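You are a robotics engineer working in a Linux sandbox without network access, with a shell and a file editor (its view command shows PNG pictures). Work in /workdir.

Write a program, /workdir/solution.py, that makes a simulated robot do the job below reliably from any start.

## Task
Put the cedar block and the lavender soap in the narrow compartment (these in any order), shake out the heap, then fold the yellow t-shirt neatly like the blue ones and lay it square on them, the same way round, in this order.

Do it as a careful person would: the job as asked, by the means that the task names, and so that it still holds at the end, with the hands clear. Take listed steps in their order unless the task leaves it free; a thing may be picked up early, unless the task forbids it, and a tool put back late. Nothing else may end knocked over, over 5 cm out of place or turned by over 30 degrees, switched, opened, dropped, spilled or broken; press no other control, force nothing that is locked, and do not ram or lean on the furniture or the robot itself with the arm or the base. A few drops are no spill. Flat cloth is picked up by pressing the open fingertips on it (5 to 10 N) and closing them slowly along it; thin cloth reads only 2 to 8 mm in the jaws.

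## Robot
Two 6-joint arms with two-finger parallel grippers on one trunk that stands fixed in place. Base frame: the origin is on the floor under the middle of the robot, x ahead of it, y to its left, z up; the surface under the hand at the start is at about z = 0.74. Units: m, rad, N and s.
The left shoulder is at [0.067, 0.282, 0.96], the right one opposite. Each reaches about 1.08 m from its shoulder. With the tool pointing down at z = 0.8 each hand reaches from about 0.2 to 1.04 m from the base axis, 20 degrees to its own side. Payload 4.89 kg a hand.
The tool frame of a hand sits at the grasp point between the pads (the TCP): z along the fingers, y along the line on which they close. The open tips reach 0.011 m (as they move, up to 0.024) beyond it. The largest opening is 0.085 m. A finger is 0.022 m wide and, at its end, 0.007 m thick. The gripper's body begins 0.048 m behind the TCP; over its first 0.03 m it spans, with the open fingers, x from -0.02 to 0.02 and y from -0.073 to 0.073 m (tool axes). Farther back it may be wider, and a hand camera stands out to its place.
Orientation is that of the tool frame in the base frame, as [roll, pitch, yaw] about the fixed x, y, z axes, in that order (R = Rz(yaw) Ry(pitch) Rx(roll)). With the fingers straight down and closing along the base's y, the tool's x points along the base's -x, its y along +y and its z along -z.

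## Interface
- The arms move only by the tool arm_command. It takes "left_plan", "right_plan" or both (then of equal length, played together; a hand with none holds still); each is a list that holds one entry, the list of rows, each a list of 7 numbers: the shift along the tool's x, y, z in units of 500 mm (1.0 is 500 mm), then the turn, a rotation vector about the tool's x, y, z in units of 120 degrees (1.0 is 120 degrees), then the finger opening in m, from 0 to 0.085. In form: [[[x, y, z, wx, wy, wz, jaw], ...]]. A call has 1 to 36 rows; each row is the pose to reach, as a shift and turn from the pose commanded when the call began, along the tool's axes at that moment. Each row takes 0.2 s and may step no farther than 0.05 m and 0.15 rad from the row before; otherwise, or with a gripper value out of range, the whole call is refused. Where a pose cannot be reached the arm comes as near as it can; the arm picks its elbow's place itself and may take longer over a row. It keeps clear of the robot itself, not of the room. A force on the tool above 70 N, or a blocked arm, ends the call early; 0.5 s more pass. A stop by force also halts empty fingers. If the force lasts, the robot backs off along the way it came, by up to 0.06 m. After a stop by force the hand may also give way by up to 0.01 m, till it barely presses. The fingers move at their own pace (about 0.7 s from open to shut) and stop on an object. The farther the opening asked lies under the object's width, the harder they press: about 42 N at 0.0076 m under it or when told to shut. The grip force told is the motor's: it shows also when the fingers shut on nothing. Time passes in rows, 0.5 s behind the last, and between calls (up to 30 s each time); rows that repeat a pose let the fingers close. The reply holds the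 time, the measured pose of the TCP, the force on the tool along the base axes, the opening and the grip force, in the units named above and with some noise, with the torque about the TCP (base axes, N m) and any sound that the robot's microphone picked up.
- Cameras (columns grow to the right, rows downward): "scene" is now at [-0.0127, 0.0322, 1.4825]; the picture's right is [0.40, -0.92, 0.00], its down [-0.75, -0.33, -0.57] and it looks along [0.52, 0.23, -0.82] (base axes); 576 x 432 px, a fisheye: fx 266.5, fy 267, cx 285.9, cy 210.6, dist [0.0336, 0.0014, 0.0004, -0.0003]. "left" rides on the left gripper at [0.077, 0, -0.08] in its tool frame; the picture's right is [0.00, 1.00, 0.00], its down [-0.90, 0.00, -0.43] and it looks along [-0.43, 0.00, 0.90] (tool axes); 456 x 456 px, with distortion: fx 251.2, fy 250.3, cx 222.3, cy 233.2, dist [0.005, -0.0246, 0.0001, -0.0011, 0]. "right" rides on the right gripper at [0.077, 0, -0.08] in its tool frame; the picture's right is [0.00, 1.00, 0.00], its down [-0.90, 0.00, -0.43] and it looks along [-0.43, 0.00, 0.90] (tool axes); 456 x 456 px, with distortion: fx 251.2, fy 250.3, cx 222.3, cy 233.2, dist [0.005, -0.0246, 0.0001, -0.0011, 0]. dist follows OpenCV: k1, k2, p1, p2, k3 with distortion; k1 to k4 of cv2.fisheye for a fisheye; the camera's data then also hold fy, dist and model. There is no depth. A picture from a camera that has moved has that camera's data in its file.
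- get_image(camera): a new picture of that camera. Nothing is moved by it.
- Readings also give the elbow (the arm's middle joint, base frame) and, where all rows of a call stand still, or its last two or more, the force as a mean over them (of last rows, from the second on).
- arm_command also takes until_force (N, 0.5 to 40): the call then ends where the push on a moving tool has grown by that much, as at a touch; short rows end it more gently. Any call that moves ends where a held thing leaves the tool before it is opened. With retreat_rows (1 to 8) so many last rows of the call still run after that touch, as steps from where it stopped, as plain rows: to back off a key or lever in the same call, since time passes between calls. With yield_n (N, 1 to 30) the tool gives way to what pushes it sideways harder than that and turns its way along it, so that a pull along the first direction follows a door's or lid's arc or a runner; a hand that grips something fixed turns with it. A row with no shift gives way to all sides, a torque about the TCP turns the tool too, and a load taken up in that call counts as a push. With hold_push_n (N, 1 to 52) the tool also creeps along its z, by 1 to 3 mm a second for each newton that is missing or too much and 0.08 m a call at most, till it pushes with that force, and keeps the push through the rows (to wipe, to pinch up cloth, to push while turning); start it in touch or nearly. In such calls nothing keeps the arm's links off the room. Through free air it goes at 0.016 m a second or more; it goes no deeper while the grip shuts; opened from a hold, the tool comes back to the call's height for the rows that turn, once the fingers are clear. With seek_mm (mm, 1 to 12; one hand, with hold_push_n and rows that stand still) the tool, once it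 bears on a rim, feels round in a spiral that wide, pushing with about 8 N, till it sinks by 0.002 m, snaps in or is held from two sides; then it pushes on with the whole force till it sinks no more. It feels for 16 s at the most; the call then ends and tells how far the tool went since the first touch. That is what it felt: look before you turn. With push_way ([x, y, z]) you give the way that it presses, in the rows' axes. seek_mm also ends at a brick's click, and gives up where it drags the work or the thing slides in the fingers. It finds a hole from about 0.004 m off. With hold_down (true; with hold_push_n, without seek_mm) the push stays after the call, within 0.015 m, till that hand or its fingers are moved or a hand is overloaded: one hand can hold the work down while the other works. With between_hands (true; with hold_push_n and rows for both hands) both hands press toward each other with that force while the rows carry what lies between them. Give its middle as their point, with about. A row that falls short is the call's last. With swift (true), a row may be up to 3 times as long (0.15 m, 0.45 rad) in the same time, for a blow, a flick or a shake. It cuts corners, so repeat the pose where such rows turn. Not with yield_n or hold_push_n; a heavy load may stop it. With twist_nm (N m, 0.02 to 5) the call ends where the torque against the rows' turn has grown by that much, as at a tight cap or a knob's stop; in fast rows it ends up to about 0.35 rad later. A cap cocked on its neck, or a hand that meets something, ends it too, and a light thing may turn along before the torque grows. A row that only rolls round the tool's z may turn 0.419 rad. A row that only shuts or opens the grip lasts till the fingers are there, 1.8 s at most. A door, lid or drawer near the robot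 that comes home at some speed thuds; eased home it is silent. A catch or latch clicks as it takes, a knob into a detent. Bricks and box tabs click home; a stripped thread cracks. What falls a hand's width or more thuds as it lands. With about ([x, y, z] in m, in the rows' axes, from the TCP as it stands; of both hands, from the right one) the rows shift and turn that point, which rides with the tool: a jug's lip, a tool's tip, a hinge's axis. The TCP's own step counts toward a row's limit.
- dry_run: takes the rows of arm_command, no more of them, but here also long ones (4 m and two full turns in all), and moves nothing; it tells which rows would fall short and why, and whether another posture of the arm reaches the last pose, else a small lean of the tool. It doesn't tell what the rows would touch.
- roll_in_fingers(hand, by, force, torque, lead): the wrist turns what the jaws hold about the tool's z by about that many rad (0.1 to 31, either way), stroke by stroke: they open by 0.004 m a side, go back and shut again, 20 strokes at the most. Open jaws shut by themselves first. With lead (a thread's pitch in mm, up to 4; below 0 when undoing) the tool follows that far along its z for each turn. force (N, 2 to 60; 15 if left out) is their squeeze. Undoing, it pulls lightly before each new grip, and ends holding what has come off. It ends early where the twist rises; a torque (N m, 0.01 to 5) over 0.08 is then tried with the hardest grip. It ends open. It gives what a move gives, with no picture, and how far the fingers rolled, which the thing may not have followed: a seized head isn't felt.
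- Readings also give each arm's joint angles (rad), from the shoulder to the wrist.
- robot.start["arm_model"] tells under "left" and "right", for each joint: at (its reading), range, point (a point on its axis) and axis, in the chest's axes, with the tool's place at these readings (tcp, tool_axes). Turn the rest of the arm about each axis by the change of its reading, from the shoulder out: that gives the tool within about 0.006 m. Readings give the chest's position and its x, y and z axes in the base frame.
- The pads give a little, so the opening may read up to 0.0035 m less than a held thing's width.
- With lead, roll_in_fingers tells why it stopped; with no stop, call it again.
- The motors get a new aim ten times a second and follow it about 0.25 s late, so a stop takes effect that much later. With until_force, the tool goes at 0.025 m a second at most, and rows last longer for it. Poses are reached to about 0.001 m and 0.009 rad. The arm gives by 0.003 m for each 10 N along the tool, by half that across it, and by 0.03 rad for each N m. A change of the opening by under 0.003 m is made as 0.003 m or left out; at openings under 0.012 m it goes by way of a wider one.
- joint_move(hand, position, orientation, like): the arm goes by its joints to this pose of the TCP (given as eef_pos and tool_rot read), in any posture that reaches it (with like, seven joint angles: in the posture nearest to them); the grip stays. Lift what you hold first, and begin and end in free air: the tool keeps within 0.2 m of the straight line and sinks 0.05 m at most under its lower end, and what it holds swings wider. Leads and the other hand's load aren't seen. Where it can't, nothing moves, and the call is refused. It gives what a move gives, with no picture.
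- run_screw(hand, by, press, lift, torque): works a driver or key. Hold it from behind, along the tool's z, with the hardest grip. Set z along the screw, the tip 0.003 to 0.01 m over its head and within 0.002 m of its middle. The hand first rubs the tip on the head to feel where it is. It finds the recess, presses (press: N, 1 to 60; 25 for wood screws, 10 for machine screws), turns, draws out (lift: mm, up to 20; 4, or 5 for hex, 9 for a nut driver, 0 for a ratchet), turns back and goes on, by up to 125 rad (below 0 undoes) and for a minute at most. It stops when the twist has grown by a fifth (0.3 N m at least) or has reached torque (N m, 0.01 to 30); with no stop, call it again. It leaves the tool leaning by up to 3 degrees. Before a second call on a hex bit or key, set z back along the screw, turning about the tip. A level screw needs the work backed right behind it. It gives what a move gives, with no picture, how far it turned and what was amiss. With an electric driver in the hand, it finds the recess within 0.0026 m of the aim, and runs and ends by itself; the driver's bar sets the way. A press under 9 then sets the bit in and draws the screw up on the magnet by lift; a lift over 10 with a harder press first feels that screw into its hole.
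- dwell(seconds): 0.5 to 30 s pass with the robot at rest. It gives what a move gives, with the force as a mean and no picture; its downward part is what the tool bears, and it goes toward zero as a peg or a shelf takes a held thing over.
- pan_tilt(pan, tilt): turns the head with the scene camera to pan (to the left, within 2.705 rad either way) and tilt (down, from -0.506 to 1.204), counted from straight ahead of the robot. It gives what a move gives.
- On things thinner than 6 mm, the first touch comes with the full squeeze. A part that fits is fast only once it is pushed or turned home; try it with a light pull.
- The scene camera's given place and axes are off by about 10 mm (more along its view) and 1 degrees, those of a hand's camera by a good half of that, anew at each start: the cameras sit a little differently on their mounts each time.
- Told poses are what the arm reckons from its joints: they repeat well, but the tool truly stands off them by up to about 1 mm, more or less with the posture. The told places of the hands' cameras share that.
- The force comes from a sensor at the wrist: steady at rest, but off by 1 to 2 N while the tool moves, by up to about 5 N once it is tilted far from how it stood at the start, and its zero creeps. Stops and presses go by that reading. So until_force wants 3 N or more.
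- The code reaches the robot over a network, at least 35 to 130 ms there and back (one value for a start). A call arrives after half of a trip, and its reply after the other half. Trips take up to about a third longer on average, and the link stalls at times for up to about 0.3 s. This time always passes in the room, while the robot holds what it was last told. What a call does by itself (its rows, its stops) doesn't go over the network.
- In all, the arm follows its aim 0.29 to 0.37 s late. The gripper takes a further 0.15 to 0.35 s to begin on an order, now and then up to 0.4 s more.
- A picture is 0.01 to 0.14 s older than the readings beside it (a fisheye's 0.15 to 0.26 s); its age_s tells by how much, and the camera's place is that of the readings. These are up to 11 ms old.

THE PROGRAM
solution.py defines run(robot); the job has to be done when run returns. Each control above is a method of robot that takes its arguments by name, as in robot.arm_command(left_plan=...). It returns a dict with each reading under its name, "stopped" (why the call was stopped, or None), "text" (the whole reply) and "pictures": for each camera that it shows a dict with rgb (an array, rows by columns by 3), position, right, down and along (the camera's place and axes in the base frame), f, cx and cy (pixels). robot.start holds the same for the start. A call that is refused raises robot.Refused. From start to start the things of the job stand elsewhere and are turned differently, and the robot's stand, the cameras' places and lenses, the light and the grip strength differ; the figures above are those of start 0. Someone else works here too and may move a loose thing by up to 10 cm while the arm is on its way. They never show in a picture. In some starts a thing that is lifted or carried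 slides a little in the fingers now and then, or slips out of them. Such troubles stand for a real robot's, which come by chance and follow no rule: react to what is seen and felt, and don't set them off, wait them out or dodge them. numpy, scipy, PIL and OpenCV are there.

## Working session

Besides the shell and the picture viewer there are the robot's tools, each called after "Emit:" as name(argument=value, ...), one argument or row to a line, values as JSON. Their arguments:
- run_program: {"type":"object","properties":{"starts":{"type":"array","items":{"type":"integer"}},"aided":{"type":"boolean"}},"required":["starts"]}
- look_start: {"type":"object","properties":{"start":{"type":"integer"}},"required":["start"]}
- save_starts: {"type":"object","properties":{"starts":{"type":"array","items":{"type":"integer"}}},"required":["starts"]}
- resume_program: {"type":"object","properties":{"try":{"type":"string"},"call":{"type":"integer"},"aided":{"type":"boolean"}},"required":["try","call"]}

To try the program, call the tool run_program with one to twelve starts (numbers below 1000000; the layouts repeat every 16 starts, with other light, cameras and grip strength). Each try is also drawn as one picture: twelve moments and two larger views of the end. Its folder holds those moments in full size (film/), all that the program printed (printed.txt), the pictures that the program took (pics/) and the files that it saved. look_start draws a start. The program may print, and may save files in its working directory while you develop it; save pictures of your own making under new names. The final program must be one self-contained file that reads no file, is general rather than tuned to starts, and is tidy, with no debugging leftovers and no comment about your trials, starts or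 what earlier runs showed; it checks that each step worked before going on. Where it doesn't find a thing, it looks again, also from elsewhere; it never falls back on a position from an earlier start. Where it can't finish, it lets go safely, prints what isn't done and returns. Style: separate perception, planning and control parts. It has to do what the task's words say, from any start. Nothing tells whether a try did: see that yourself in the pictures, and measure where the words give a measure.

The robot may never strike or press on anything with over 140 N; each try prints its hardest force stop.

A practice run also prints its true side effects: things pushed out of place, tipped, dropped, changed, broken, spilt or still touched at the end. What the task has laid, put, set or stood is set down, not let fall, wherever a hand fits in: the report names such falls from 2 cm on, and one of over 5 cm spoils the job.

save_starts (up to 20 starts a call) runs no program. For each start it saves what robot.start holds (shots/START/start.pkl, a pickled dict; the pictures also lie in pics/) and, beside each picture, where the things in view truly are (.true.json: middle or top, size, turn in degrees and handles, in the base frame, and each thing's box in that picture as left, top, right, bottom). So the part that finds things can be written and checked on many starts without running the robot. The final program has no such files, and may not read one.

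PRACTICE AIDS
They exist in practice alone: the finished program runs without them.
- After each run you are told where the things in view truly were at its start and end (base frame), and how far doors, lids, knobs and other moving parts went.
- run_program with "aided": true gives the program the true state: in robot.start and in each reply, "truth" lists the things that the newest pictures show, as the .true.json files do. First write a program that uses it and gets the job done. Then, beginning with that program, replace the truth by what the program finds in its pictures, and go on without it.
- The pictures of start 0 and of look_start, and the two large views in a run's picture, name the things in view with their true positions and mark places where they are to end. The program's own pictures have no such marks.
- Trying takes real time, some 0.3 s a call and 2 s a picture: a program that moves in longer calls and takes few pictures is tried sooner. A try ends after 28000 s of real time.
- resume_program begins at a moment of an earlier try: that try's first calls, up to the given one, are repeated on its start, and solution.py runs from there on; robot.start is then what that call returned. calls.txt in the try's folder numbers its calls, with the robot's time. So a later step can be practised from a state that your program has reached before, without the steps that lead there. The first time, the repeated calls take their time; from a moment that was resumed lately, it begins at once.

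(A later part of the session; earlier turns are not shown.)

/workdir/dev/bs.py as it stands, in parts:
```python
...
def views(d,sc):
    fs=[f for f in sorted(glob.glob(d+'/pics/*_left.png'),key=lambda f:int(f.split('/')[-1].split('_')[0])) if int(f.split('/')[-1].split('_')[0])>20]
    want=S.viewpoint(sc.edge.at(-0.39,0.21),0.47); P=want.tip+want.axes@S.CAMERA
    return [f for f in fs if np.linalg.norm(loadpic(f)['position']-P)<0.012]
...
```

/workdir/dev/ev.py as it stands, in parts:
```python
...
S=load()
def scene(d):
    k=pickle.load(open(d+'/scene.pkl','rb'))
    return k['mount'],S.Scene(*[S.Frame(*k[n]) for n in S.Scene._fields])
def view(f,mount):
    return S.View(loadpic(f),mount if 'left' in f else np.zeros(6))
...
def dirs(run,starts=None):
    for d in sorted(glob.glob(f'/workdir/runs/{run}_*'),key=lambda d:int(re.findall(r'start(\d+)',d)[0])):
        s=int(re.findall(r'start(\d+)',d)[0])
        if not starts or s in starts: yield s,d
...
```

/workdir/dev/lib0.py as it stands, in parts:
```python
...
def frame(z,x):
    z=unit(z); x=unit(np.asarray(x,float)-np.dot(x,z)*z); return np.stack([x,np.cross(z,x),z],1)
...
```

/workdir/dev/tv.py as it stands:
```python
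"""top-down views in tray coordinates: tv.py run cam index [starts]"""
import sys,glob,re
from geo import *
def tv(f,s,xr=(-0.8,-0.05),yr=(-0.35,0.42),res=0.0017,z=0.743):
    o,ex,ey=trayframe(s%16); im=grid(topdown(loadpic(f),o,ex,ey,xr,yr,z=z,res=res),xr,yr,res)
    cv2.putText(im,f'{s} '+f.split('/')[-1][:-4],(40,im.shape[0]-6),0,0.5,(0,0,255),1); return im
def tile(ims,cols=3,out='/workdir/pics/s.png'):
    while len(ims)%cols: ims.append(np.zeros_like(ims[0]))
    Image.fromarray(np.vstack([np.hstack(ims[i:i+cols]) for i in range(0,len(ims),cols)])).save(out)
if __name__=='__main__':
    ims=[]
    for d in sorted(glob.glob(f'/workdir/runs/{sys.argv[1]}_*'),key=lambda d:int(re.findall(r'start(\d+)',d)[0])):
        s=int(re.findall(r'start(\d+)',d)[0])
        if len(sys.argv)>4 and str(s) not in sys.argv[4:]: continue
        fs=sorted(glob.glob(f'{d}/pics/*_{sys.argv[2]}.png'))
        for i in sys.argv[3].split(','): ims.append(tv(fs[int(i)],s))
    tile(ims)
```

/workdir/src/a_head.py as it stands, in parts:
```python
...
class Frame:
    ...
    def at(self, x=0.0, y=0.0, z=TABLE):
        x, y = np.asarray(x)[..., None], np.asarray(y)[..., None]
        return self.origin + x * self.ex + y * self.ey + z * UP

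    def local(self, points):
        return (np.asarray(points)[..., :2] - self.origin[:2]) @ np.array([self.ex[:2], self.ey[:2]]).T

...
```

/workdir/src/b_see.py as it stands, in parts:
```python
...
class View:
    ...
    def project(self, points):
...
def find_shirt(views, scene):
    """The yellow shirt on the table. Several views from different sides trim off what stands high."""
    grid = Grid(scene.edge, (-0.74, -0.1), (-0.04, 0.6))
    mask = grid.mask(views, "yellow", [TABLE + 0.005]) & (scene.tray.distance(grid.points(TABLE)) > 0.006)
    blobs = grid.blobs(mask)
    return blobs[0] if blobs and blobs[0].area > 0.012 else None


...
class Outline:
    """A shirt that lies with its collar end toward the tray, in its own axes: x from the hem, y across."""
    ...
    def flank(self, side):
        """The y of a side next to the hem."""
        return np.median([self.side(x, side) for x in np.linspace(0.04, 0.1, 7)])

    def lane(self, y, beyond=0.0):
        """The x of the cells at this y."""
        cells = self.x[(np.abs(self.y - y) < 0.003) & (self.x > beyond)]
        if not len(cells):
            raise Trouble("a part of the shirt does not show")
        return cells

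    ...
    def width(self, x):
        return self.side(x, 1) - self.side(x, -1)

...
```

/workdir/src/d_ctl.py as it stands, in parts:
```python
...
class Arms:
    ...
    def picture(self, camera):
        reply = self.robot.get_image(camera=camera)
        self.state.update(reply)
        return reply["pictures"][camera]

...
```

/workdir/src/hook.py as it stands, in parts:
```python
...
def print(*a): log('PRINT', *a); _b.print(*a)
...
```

View /workdir/pics/s.png

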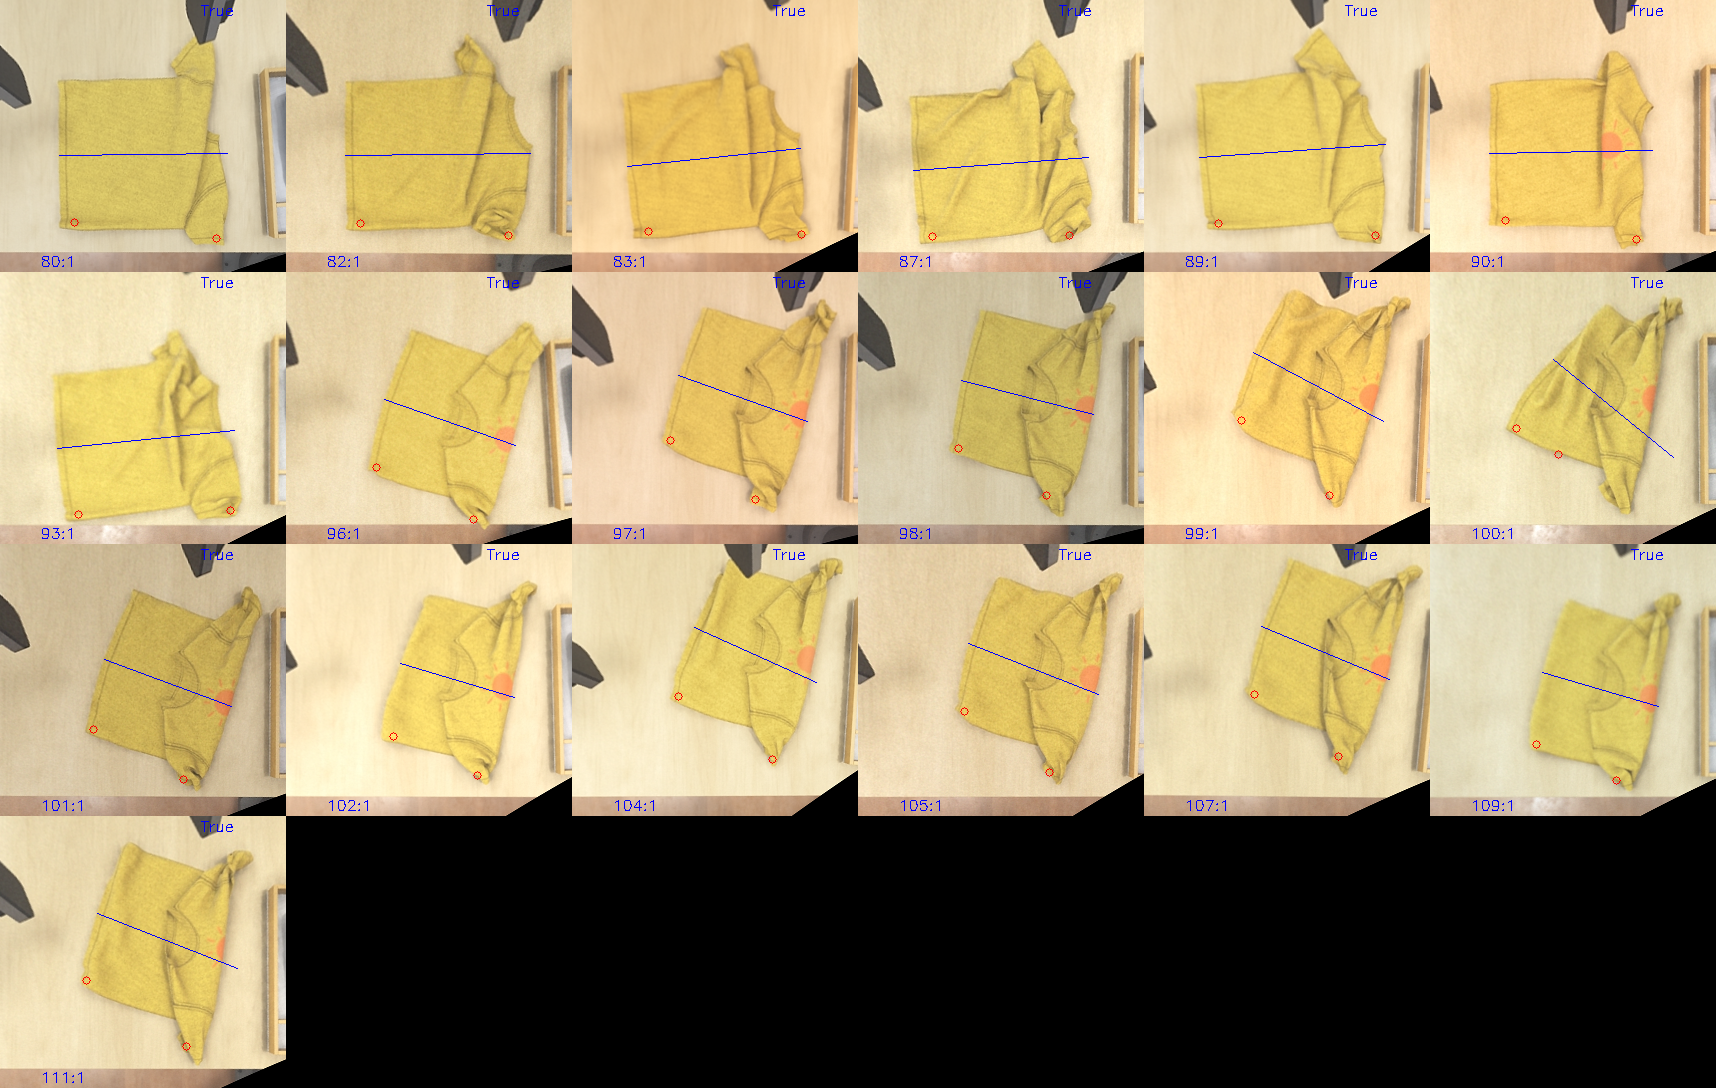

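```bash
cd /workdir/dev; cat > prof.py <<'EOF'
from bs import *
for run in sys.argv[1].split(','):
  for s,d in dirs(run):
    m,sc=scene(d); hi=views(d,sc)
    for i,f in enumerate(hi):
        try:
            sh=S.find_shirt([view(f,m)],sc); o=S.Outline(sh,sc.edge)
            if o.length<0.33: continue
            a=o.flank(-1)+0.16
            L=[o.lane(a+y).max()-o.lane(a+y,-1).min() for y in (-.13,-.11,-.08,-.052,0,.052,.08,.11,.13)]
            print(s,i,'area %.3f'%sh.area,np.round(np.array(L)*1000).astype(int),'neck',None if o.neck is None else np.round(o.frame.local(o.neck)-[0,a],3),'w',np.round([o.width(x) for x in (.03,.1,.17,.22)],3))
        except Exception as e: pass
EOF
python prof.py 017
```

```text
96 2 area 0.136 [377 381 389 397 403 413 420 391 378] neck [0.415 0.027] w [0.301 0.302 0.311 0.314]
97 2 area 0.116 [328 332 339 340 345 359 350 334 322] neck [0.356 0.015] w [0.31  0.318 0.319 0.32 ]
97 3 area 0.119 [355 365 391 397 417 420 388 374 107] neck [ 0.417 -0.025] w [0.28  0.279 0.274 0.274]
97 4 area 0.112 [360 387 389 429 417 402 378 114 108] neck [ 0.428 -0.013] w [0.261 0.258 0.254 0.252]
97 5 area 0.137 [368 380 398 408 410 411 408 392 382] neck [0.418 0.021] w [0.3   0.305 0.314 0.32 ]
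97 6 area 0.129 [397 408 436 422 422 407 393 382 126] neck [ 0.43  -0.028] w [0.276 0.277 0.281 0.284]
98 2 area 0.135 [362 372 386 392 382 416 414 398 388] neck [0.408 0.001] w [0.308 0.312 0.314 0.318]
99 2 area 0.138 [370 387 389 405 399 419 406 395 388] neck [0.414 0.005] w [0.298 0.307 0.317 0.324]
99 3 area 0.123 [394 422 432 418 412 414 398 277 132] neck [ 0.43  -0.016] w [0.259 0.265 0.261 0.259]
99 4 area 0.117 [397 411 415 413 432 415 382 114  84] neck [ 0.428 -0.044] w [0.249 0.253 0.249 0.246]
99 5 area 0.123 [372 384 394 384 396 406 396 382 376] neck [ 0.402 -0.033] w [0.304 0.292 0.274 0.272]
99 6 area 0.121 [385 407 441 425 413 407 391 375 130] neck [ 0.429 -0.02 ] w [0.279 0.271 0.265 0.261]
99 7 area 0.117 [388 398 422 438 416 426 402 372 122] neck [ 0.432 -0.004] w [0.278 0.266 0.252 0.248]
99 8 area 0.128 [375 381 395 393 391 404 399 385 379] neck [ 0.405 -0.02 ] w [0.303 0.291 0.293 0.298]
99 9 area 0.121 [388 398 430 412 408 406 390 370 130] neck [ 0.419 -0.017] w [0.274 0.266 0.266 0.27 ]
99 10 area 0.116 [376 384 389 404 398 422 398 378 137] neck [0.414 0.017] w [0.273 0.265 0.263 0.266]
99 11 area 0.132 [382 382 396 408 397 411 401 391 383] neck [ 0.41 -0.  ] w [0.308 0.305 0.305 0.309]
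101 2 area 0.125 [343 343 349 351 373 395 387 377 370] neck None w [0.317 0.317 0.317 0.321]
101 3 area 0.126 [381 386 399 409 427 411 398 380 368] neck None w [0.29  0.283 0.28  0.284]
101 4 area 0.118 [369 373 382 387 415 415 393 371 115] neck None w [0.275 0.268 0.268 0.268]
101 5 area 0.136 [385 393 401 411 409 419 407 391 385] neck [0.419 0.017] w [0.307 0.307 0.309 0.313]
102 2 area 0.119 [352 360 366 368 382 356 354 336 314] neck [0.369 0.046] w [0.296 0.306 0.314 0.396]
102 3 area 0.118 [336 325 341 346 374 370 369 370 363] neck None w [0.275 0.309 0.314 0.313]
102 4 area 0.130 [386 392 400 412 396 404 394 378 356] neck [0.409 0.008] w [0.288 0.292 0.3   0.36 ]
102 5 area 0.126 [350 359 379 402 398 418 408 395 381] neck [0.408 0.   ] w [0.297 0.295 0.284 0.359]
102 6 area 0.126 [386 386 378 386 392 369 373 356 206] neck [0.388 0.041] w [0.281 0.285 0.358 0.401]
104 2 area 0.135 [376 387 397 408 408 406 409 387 291] neck [0.417 0.023] w [0.283 0.293 0.311 0.325]
105 2 area 0.134 [351 360 360 368 380 408 402 394 390] neck None w [0.295 0.315 0.322 0.324]
105 3 area 0.130 [381 388 399 411 420 410 398 383 124] neck [ 0.413 -0.052] w [0.28  0.28  0.286 0.289]
107 2 area 0.136 [380 388 402 422 410 426 409 395 387] neck [0.423 0.005] w [0.297 0.303 0.309 0.313]
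109 2 area 0.113 [335 343 351 359 369 341 349 308 300] neck [0.358 0.041] w [0.303 0.305 0.311 0.338]
109 3 area 0.122 [373 395 412 415 432 392 375 342 310] neck [ 0.424 -0.045] w [0.275 0.284 0.281 0.283]
111 2 area 0.141 [362 370 386 406 407 417 416 402 390] neck [0.42  0.016] w [0.316 0.32  0.323 0.324]
```

```bash
cd /workdir/runs; grep -vE "TRUE|OUTLINE" 017_start100/log.txt | sed -n '/shake_by_side/,$p' | cut -c1-200 | head -48
```

```text
t=135.5 real=814 shake_by_side n=20 {} l:[1.028 0.256 0.86 ] F[-1.  0. -0.] gap 0.0405 r:[0.866 0.224 0.868] F[-0.  0. -0.] gap 0.0332  
t=137.1 real=820 shake_by_side n=4 {} l:[0.999 0.25  0.75 ] F[-0.  0.  0.] gap 0.0405 r:[0.895 0.23  0.756] F[-0.  0.  0.] gap 0.0332  
t=138.8 real=840 shake_by_side n=5 {'hold_push_n': 7} l:[1.001 0.25  0.742] F[-2. -0.  6.] gap 0.0405 r:[0.903 0.233 0.747] F[-1.  1.  2.] gap 0.0332  
t=141.0 real=867 shake_by_side n=1 {'hold_push_n': 7} l:[1.001 0.249 0.744] F[-1. -2.  8.] gap 0.0027 r:[0.905 0.235 0.748] F[-2.  1.  6.] gap 0.0000  
PRINT Trying again: the right hand holds no cloth
t=141.9 real=880 recover n=1 {} l:[1.001 0.25  0.76 ] F[ 0. -0. -0.] gap 0.0027 r:[0.905 0.235 0.764] F[ 0.  1. -1.] gap 0.0000  
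t=143.5 real=896 recover n=1 {} l:[1.001 0.25  0.761] F[-0.  0.  0.] gap 0.0400 r:[0.905 0.235 0.765] F[-0.  1. -1.] gap 0.0400  
t=145.2 real=898 recover n=4 {} l:[1.002 0.25  0.92 ] F[-1. -0.  1.] gap 0.0400 r:[0.906 0.235 0.92 ] F[0. 1. 0.] gap 0.0400  
t=150.2 real=906 see_shirt n=20 {} l:[0.833 0.177 1.109] F[1. 0. 1.] gap 0.0848 r:[ 0.446 -0.498  0.979] F[-0. -0.  0.] gap 0.0400  
   MOVE side area 0.079 len 0.324 shoulders 0.299 0.184 hem True front False neck False
   PINCH left [-0.522  0.197] twist -0.20 tilt 0.20 right [-0.432  0.144] twist 0.40 tilt 0.75
t=156.3 real=915 shake_by_side n=20 {} l:[1.028 0.262 0.859] F[-0. -0.  0.] gap 0.0397 r:[0.866 0.227 0.862] F[ 0.  2. -0.] gap 0.0308  
t=157.9 real=921 shake_by_side n=4 {} l:[0.999 0.256 0.75 ] F[-0. -1.  0.] gap 0.0397 r:[0.896 0.234 0.757] F[-1.  0. -1.] gap 0.0308  
t=159.6 real=938 shake_by_side n=5 {'hold_push_n': 7} l:[1.001 0.256 0.743] F[-1.  0.  6.] gap 0.0400 r:[0.904 0.238 0.748] F[-1. -0.  2.] gap 0.0308  
t=161.6 real=972 shake_by_side n=1 {'hold_push_n': 7} l:[1.001 0.255 0.744] F[ 1. -2.  8.] gap 0.0027 r:[0.906 0.24  0.748] F[-1. -1.  6.] gap 0.0016  
t=165.9 real=1038 shake_by_side n=21 {} l:[0.875 0.329 1.162] F[-0. -0. -1.] gap 0.0027 r:[0.735 0.207 1.08 ] F[0. 1. 0.] gap 0.0000 stopped in row 17 (right hand): the held thing left the tool; the c
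PRINT Trying again: stopped in row 17 (right hand): the held thing left the tool; the commanded pose is now the measured one
t=170.8 real=1089 recover n=21 {} l:[0.83  0.214 0.848] F[ 0. -0. -0.] gap 0.0027 r:[0.69  0.092 0.765] F[-0.  1.  0.] gap 0.0000  
t=172.6 real=1107 recover n=1 {} l:[0.83  0.214 0.848] F[ 0. -0. -0.] gap 0.0397 r:[0.69  0.092 0.765] F[ 0.  1. -0.] gap 0.0400  
t=174.2 real=1110 recover n=4 {} l:[0.83  0.214 0.92 ] F[-0. -0. -1.] gap 0.0397 r:[0.69  0.092 0.92 ] F[-0.  1. -0.] gap 0.0400  
t=178.0 real=1115 see_shirt n=15 {} l:[0.833 0.178 1.109] F[ 0. -0. -1.] gap 0.0853 r:[ 0.449 -0.499  0.979] F[-0. -0. -0.] gap 0.0400  
   MOVE ends area 0.042 len 0.185 shoulders 0.125 0.167 hem False front False neck False
t=180.8 real=1121 shake_by_ends n=9 {} l:[0.818 0.043 0.994] F[-0.  1.  0.] gap 0.0853 r:[ 0.451 -0.501  0.981] F[-0. -1.  0.] gap 0.0400  
t=183.3 real=1125 shake_by_ends n=8 {} l:[0.845 0.073 1.001] F[-0. -0.  0.] gap 0.0853 r:[ 0.45 -0.5   0.98] F[ 0. -0. -0.] gap 0.0400  
   PINCH left [-0.397  0.097] twist 0.00 tilt 0.00 right [-0.3    0.411] twist 0.50 tilt 0.70
t=189.2 real=1134 shake_by_ends n=21 {} l:[0.818 0.265 0.858] F[ 0. -0. -0.] gap 0.0340 r:[ 1.005 -0.082  0.864] F[ 1. -1. -0.] gap 0.0367  
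t=190.8 real=1145 shake_by_ends n=4 {} l:[0.832 0.239 0.747] F[0. 0. 0.] gap 0.0340 r:[ 0.991 -0.055  0.756] F[ 0. -2. -0.] gap 0.0367  
t=192.6 real=1168 shake_by_ends n=5 {'hold_push_n': 7} l:[0.832 0.239 0.743] F[-1.  1.  7.] gap 0.0340 r:[ 1.    -0.06   0.745] F[-2. -1.  2.] gap 0.0373  
t=194.3 real=1196 shake_by_ends n=1 {'hold_push_n': 7} l:[0.833 0.238 0.744] F[1. 0. 7.] gap 0.0032 r:[ 1.001 -0.06   0.746] F[-3. -1.  7.] gap 0.0000  
PRINT Trying again: the right hand holds no cloth
t=195.4 real=1218 recover n=1 {} l:[0.832 0.238 0.761] F[0. 0. 0.] gap 0.0032 r:[ 1.002 -0.061  0.763] F[ 0. -1. -0.] gap 0.0000  
t=197.0 real=1242 recover n=1 {} l:[0.832 0.238 0.761] F[0. 0. 0.] gap 0.0400 r:[ 1.002 -0.061  0.763] F[ 0. -1. -1.] gap 0.0400  
t=198.6 real=1247 recover n=4 {} l:[0.831 0.238 0.92 ] F[ 0.  0. -0.] gap 0.0400 r:[ 1.002 -0.061  0.919] F[ 0. -1. -1.] gap 0.0400  
t=203.6 real=1254 see_shirt n=21 {} l:[0.833 0.176 1.11 ] F[ 0.  0. -1.] gap 0.0848 r:[ 0.449 -0.499  0.98 ] F[-0. -0.  0.] gap 0.0400  
   MOVE ends area 0.041 len 0.186 shoulders 0.134 0.163 hem False front False neck False
t=206.4 real=1260 shake_by_ends n=9 {} l:[0.817 0.045 0.993] F[-0.  1.  1.] gap 0.0848 r:[ 0.45  -0.501  0.98 ] F[-1.  0.  1.] gap 0.0400  
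t=208.9 real=1266 shake_by_ends n=8 {} l:[0.844 0.074 1.002] F[-0. -0.  0.] gap 0.0848 r:[ 0.45 -0.5   0.98] F[-0. -0.  0.] gap 0.0400  
   PINCH left [-0.391  0.092] twist 0.00 tilt 0.00 right [-0.298  0.402] twist 0.50 tilt 0.65
t=215.4 real=1277 shake_by_ends n=21 {} l:[0.811 0.265 0.858] F[ 0.  0. -0.] gap 0.0332 r:[ 0.998 -0.075  0.863] F[-0. -0. -0.] gap 0.0367  
t=216.9 real=1287 shake_by_ends n=4 {} l:[0.825 0.239 0.748] F[ 0.  0. -0.] gap 0.0332 r:[ 0.984 -0.05   0.756] F[ 0. -1.  0.] gap 0.0367  
t=218.7 real=1312 shake_by_ends n=5 {'hold_push_n': 7} l:[0.826 0.239 0.742] F[-1.  0.  7.] gap 0.0335 r:[ 0.991 -0.054  0.745] F[-2. -0.  3.] gap 0.0373  
t=224.4 real=1398 shake_by_ends n=1 {'hold_push_n': 7} l:[0.826 0.238 0.743] F[-1. -1.  7.] gap 0.0051 r:[ 0.993 -0.054  0.746] F[-0.  0.  7.] gap 0.0000  
PRINT Trying again: the right hand holds no cloth
t=225.6 real=1416 recover n=1 {} l:[0.825 0.239 0.762] F[ 0. -0. -0.] gap 0.0049 r:[ 0.993 -0.055  0.763] F[ 0. -0. -0.] gap 0.0000  
t=227.1 real=1435 recover n=1 {} l:[0.825 0.239 0.762] F[-0.  0. -1.] gap 0.0400 r:[ 0.993 -0.055  0.763] F[ 1. -1. -0.] gap 0.0400  
t=228.7 real=1444 recover n=4 {} l:[0.825 0.238 0.92 ] F[ 0. -0. -1.] gap 0.0400 r:[ 0.994 -0.056  0.919] F[ 0. -1. -0.] gap 0.0400  
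t=233.7 real=1450 see_shirt n=21 {} l:[0.833 0.177 1.11 ] F[ 0.  0. -0.] gap 0.0848 r:[ 0.449 -0.497  0.979] F[0. 0. 0.] gap 0.0400  
   MOVE ends area 0.041 len 0.187 shoulders 0.128 0.165 hem False front False neck False
```

```bash
cd /workdir/runs; for d in 017_start*; do echo -n "$d: "; grep PINCH $d/log.txt | head -7 | sed -E 's/.*left \[([^]]*)\] twist ([-.0-9]*) tilt ([.0-9]*) right \[([^]]*)\] twist ([-.0-9]*) tilt ([.0-9]*)/\3,\6/' | tr '\n' ' '; echo; done; for d in 015_start* 016_start* 017_start*; do echo -n "$d: "; grep -E "Trying|Stopped" $d/printed.txt | cut -c1-75 | sort | uniq -c | tr '\n' ';'; echo; done | grep -v ': $'
```

```text
017_start100: 0.00,0.00 0.20,0.75 0.20,0.75 0.00,0.70 0.00,0.65 0.00,0.65 0.00,0.65 
017_start101: 0.00,0.00 0.00,0.00 0.00,0.00 0.00,0.00 0.00,0.00 0.00,0.00 0.05,0.00 
017_start102: 0.00,0.00 0.00,0.05 0.00,0.05 0.00,0.15 0.00,0.00 0.00,0.25 0.00,0.00 
017_start104: 0.00,0.00 0.00,0.10 0.00,0.00 0.05,0.20 
017_start105: 0.00,0.00 0.00,0.10 0.00,0.00 0.00,0.00 
017_start107: 0.00,0.00 0.00,0.00 0.00,0.00 0.25,0.00 
017_start109: 0.25,0.00 0.05,0.05 0.55,0.10 0.00,0.00 0.65,0.40 
017_start111: 0.00,0.00 0.00,0.00 0.00,0.00 0.00,0.00 
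017_start96: 0.00,0.00 0.00,0.00 0.00,0.00 0.00,0.00 
017_start97: 0.00,0.00 0.00,0.00 0.00,0.00 0.00,0.00 0.00,0.00 0.00,0.00 0.00,0.00 
017_start98: 0.00,0.00 0.00,0.00 0.00,0.00 0.00,0.00 
017_start99: 0.00,0.00 0.00,0.00 0.00,0.00 0.45,0.00 0.00,0.00 0.00,0.00 0.40,0.00 
015_start64:       1 Trying again: the left hand holds no cloth;
015_start66:       1 Trying again: the cedar block cannot be seen;      1 Trying again: the cedar block has moved;
015_start68:       1 Stopped: the near sleeve does not show. Not done: shake out the heap; fold ;      1 Trying again: the near sleeve does not show;      3 Trying again: the right hand holds no cloth;
015_start69:       1 Trying again: stopped in row 16 (left hand): the held thing left the tool; ;
015_start71:       1 Stopped: the hands would meet. Not done: shake out the heap; fold the t-shi;      4 Trying again: the hands would meet;
015_start72:       1 Stopped: the cedar block does not go into the compartment. Not done: put th;      7 Trying again: the cedar block does not go into the compartment;      1 Trying again: the cedar block has moved;
015_start75:       1 Trying again: the lavender soap has moved;
015_start77:       1 Trying again: stopped in row 12 (left hand): the held thing left the tool; ;      1 Trying again: the lavender soap has moved;      1 Trying again: the left hand holds no cloth;      2 Trying again: the near sleeve does not show;
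016_start80:       1 Stopped: the shirt does not lie flat. Not done: shake out the heap; fold th;
016_start81:       1 Trying again: the fingers did not close on the cedar block alone;
016_start82:       1 Trying again: the lavender soap has moved;
016_start84:       1 Trying again: stopped in row 13 (left hand): the held thing left the tool; ;
016_start87:       1 Trying again: the fingers did not close on the lavender soap alone;
016_start88:       1 Stopped: a hand did not get to its place. Not done: shake out the heap; fol;      4 Trying again: a hand did not get to its place;
016_start89:       1 Trying again: a hand did not get to its place;
016_start90:       1 Stopped: the shirt does not lie flat. Not done: shake out the heap; fold th;      1 Trying again: stopped in row 5 (left hand): the held thing left the tool; t;
016_start92:       1 Trying again: stopped in row 12 (left hand): the held thing left the tool; ;
017_start100:       1 Stopped: the shirt does not lie flat. Not done: shake out the heap; fold th;      1 Trying again: stopped in row 17 (right hand): the held thing left the tool;;     12 Trying again: the right hand holds no cloth;
017_start104:       1 Trying again: the lavender soap has moved;
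017_start105:       1 Stopped: the yellow t-shirt cannot be seen. Not done: fold the t-shirt's si;      4 Trying again: the yellow t-shirt cannot be seen;
017_start107:       1 Stopped: the yellow t-shirt cannot be seen. Not done: lay it folded and squ;      4 Trying again: the yellow t-shirt cannot be seen;
017_start111:       1 Trying again: stopped in row 15 (left hand): the held thing left the tool; ;
017_start96:       1 Stopped: the yellow t-shirt cannot be seen. Not done: lay it folded and squ;      4 Trying again: the yellow t-shirt cannot be seen;
```

```bash
cd /workdir/dev; cat crop.py | head -30; ls ../runs/017_start111/pics/*scene.png | tail -5; python - <<'EOF'
from ev import *
ims=[]
for run,s in (('017',111),('016',83),('017',104),('016',81)):
    d=f'/workdir/runs/{run}_start{s}'; m,sc=scene(d)
    fs=sorted(glob.glob(d+'/pics/*_scene.png'),key=lambda f:int(f.split('/')[-1].split('_')[0]))[-4:]
    for f in fs:
        v=view(f,m); c,r=v.project(sc.pile.at(0,0,0.92)); c,r=int(c),int(r)
        im=cv2.copyMakeBorder(v.picture['rgb'],200,200,200,200,0)[r+200-95:r+200+105,c+200-100:c+200+100]
        ims.append(cv2.resize(im,None,fx=2,fy=2,interpolation=cv2.INTER_CUBIC))
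tile(ims,4)
EOF
```

```text
"""undistorted zoom of a scene picture around a point: used for hanging cloth"""
import sys,glob,re
from geo import *
from tv import tile
def zoom(f,P,half=0.33,n=440):
    p=loadpic(f); P=np.array(P,float); d=P-p['position']; d/=np.linalg.norm(d)
    r=np.cross(d,[0,0,1.]); r/=np.linalg.norm(r); u=np.cross(r,d)
    a=np.linspace(-half,half,n); X,Y=np.meshgrid(a,-a)
    uv=project(p,P+X[...,None]*r+Y[...,None]*u).astype(np.float32)
    im=cv2.remap(p['rgb'],uv[...,0],uv[...,1],cv2.INTER_CUBIC)
    cv2.putText(im,f.split('/')[-3][4:]+' '+f.split('/')[-1][:-4],(4,n-6),0,0.5,(0,0,255),1); return im
if __name__=='__main__':
    ims=[]; x,y,z=map(float,sys.argv[3].split(','))
    for d in sorted(glob.glob(f'/workdir/runs/{sys.argv[1]}_*'),key=lambda d:int(re.findall(r'start(\d+)',d)[0])):
        s=int(re.findall(r'start(\d+)',d)[0]); o,ex,ey=trayframe(s%16)
        if len(sys.argv)>4 and str(s) not in sys.argv[4:]: continue
        fs=sorted(glob.glob(f'{d}/pics/*_scene.png'))
        for i in sys.argv[2].split(','): ims.append(zoom(fs[int(i)],np.r_[o+x*ex+y*ey,z]))
    tile(ims)
../runs/017_start111/pics/105_scene.png
../runs/017_start111/pics/160_scene.png
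../runs/017_start111/pics/162_scene.png
../runs/017_start111/pics/164_scene.png
../runs/017_start111/pics/178_scene.png
```

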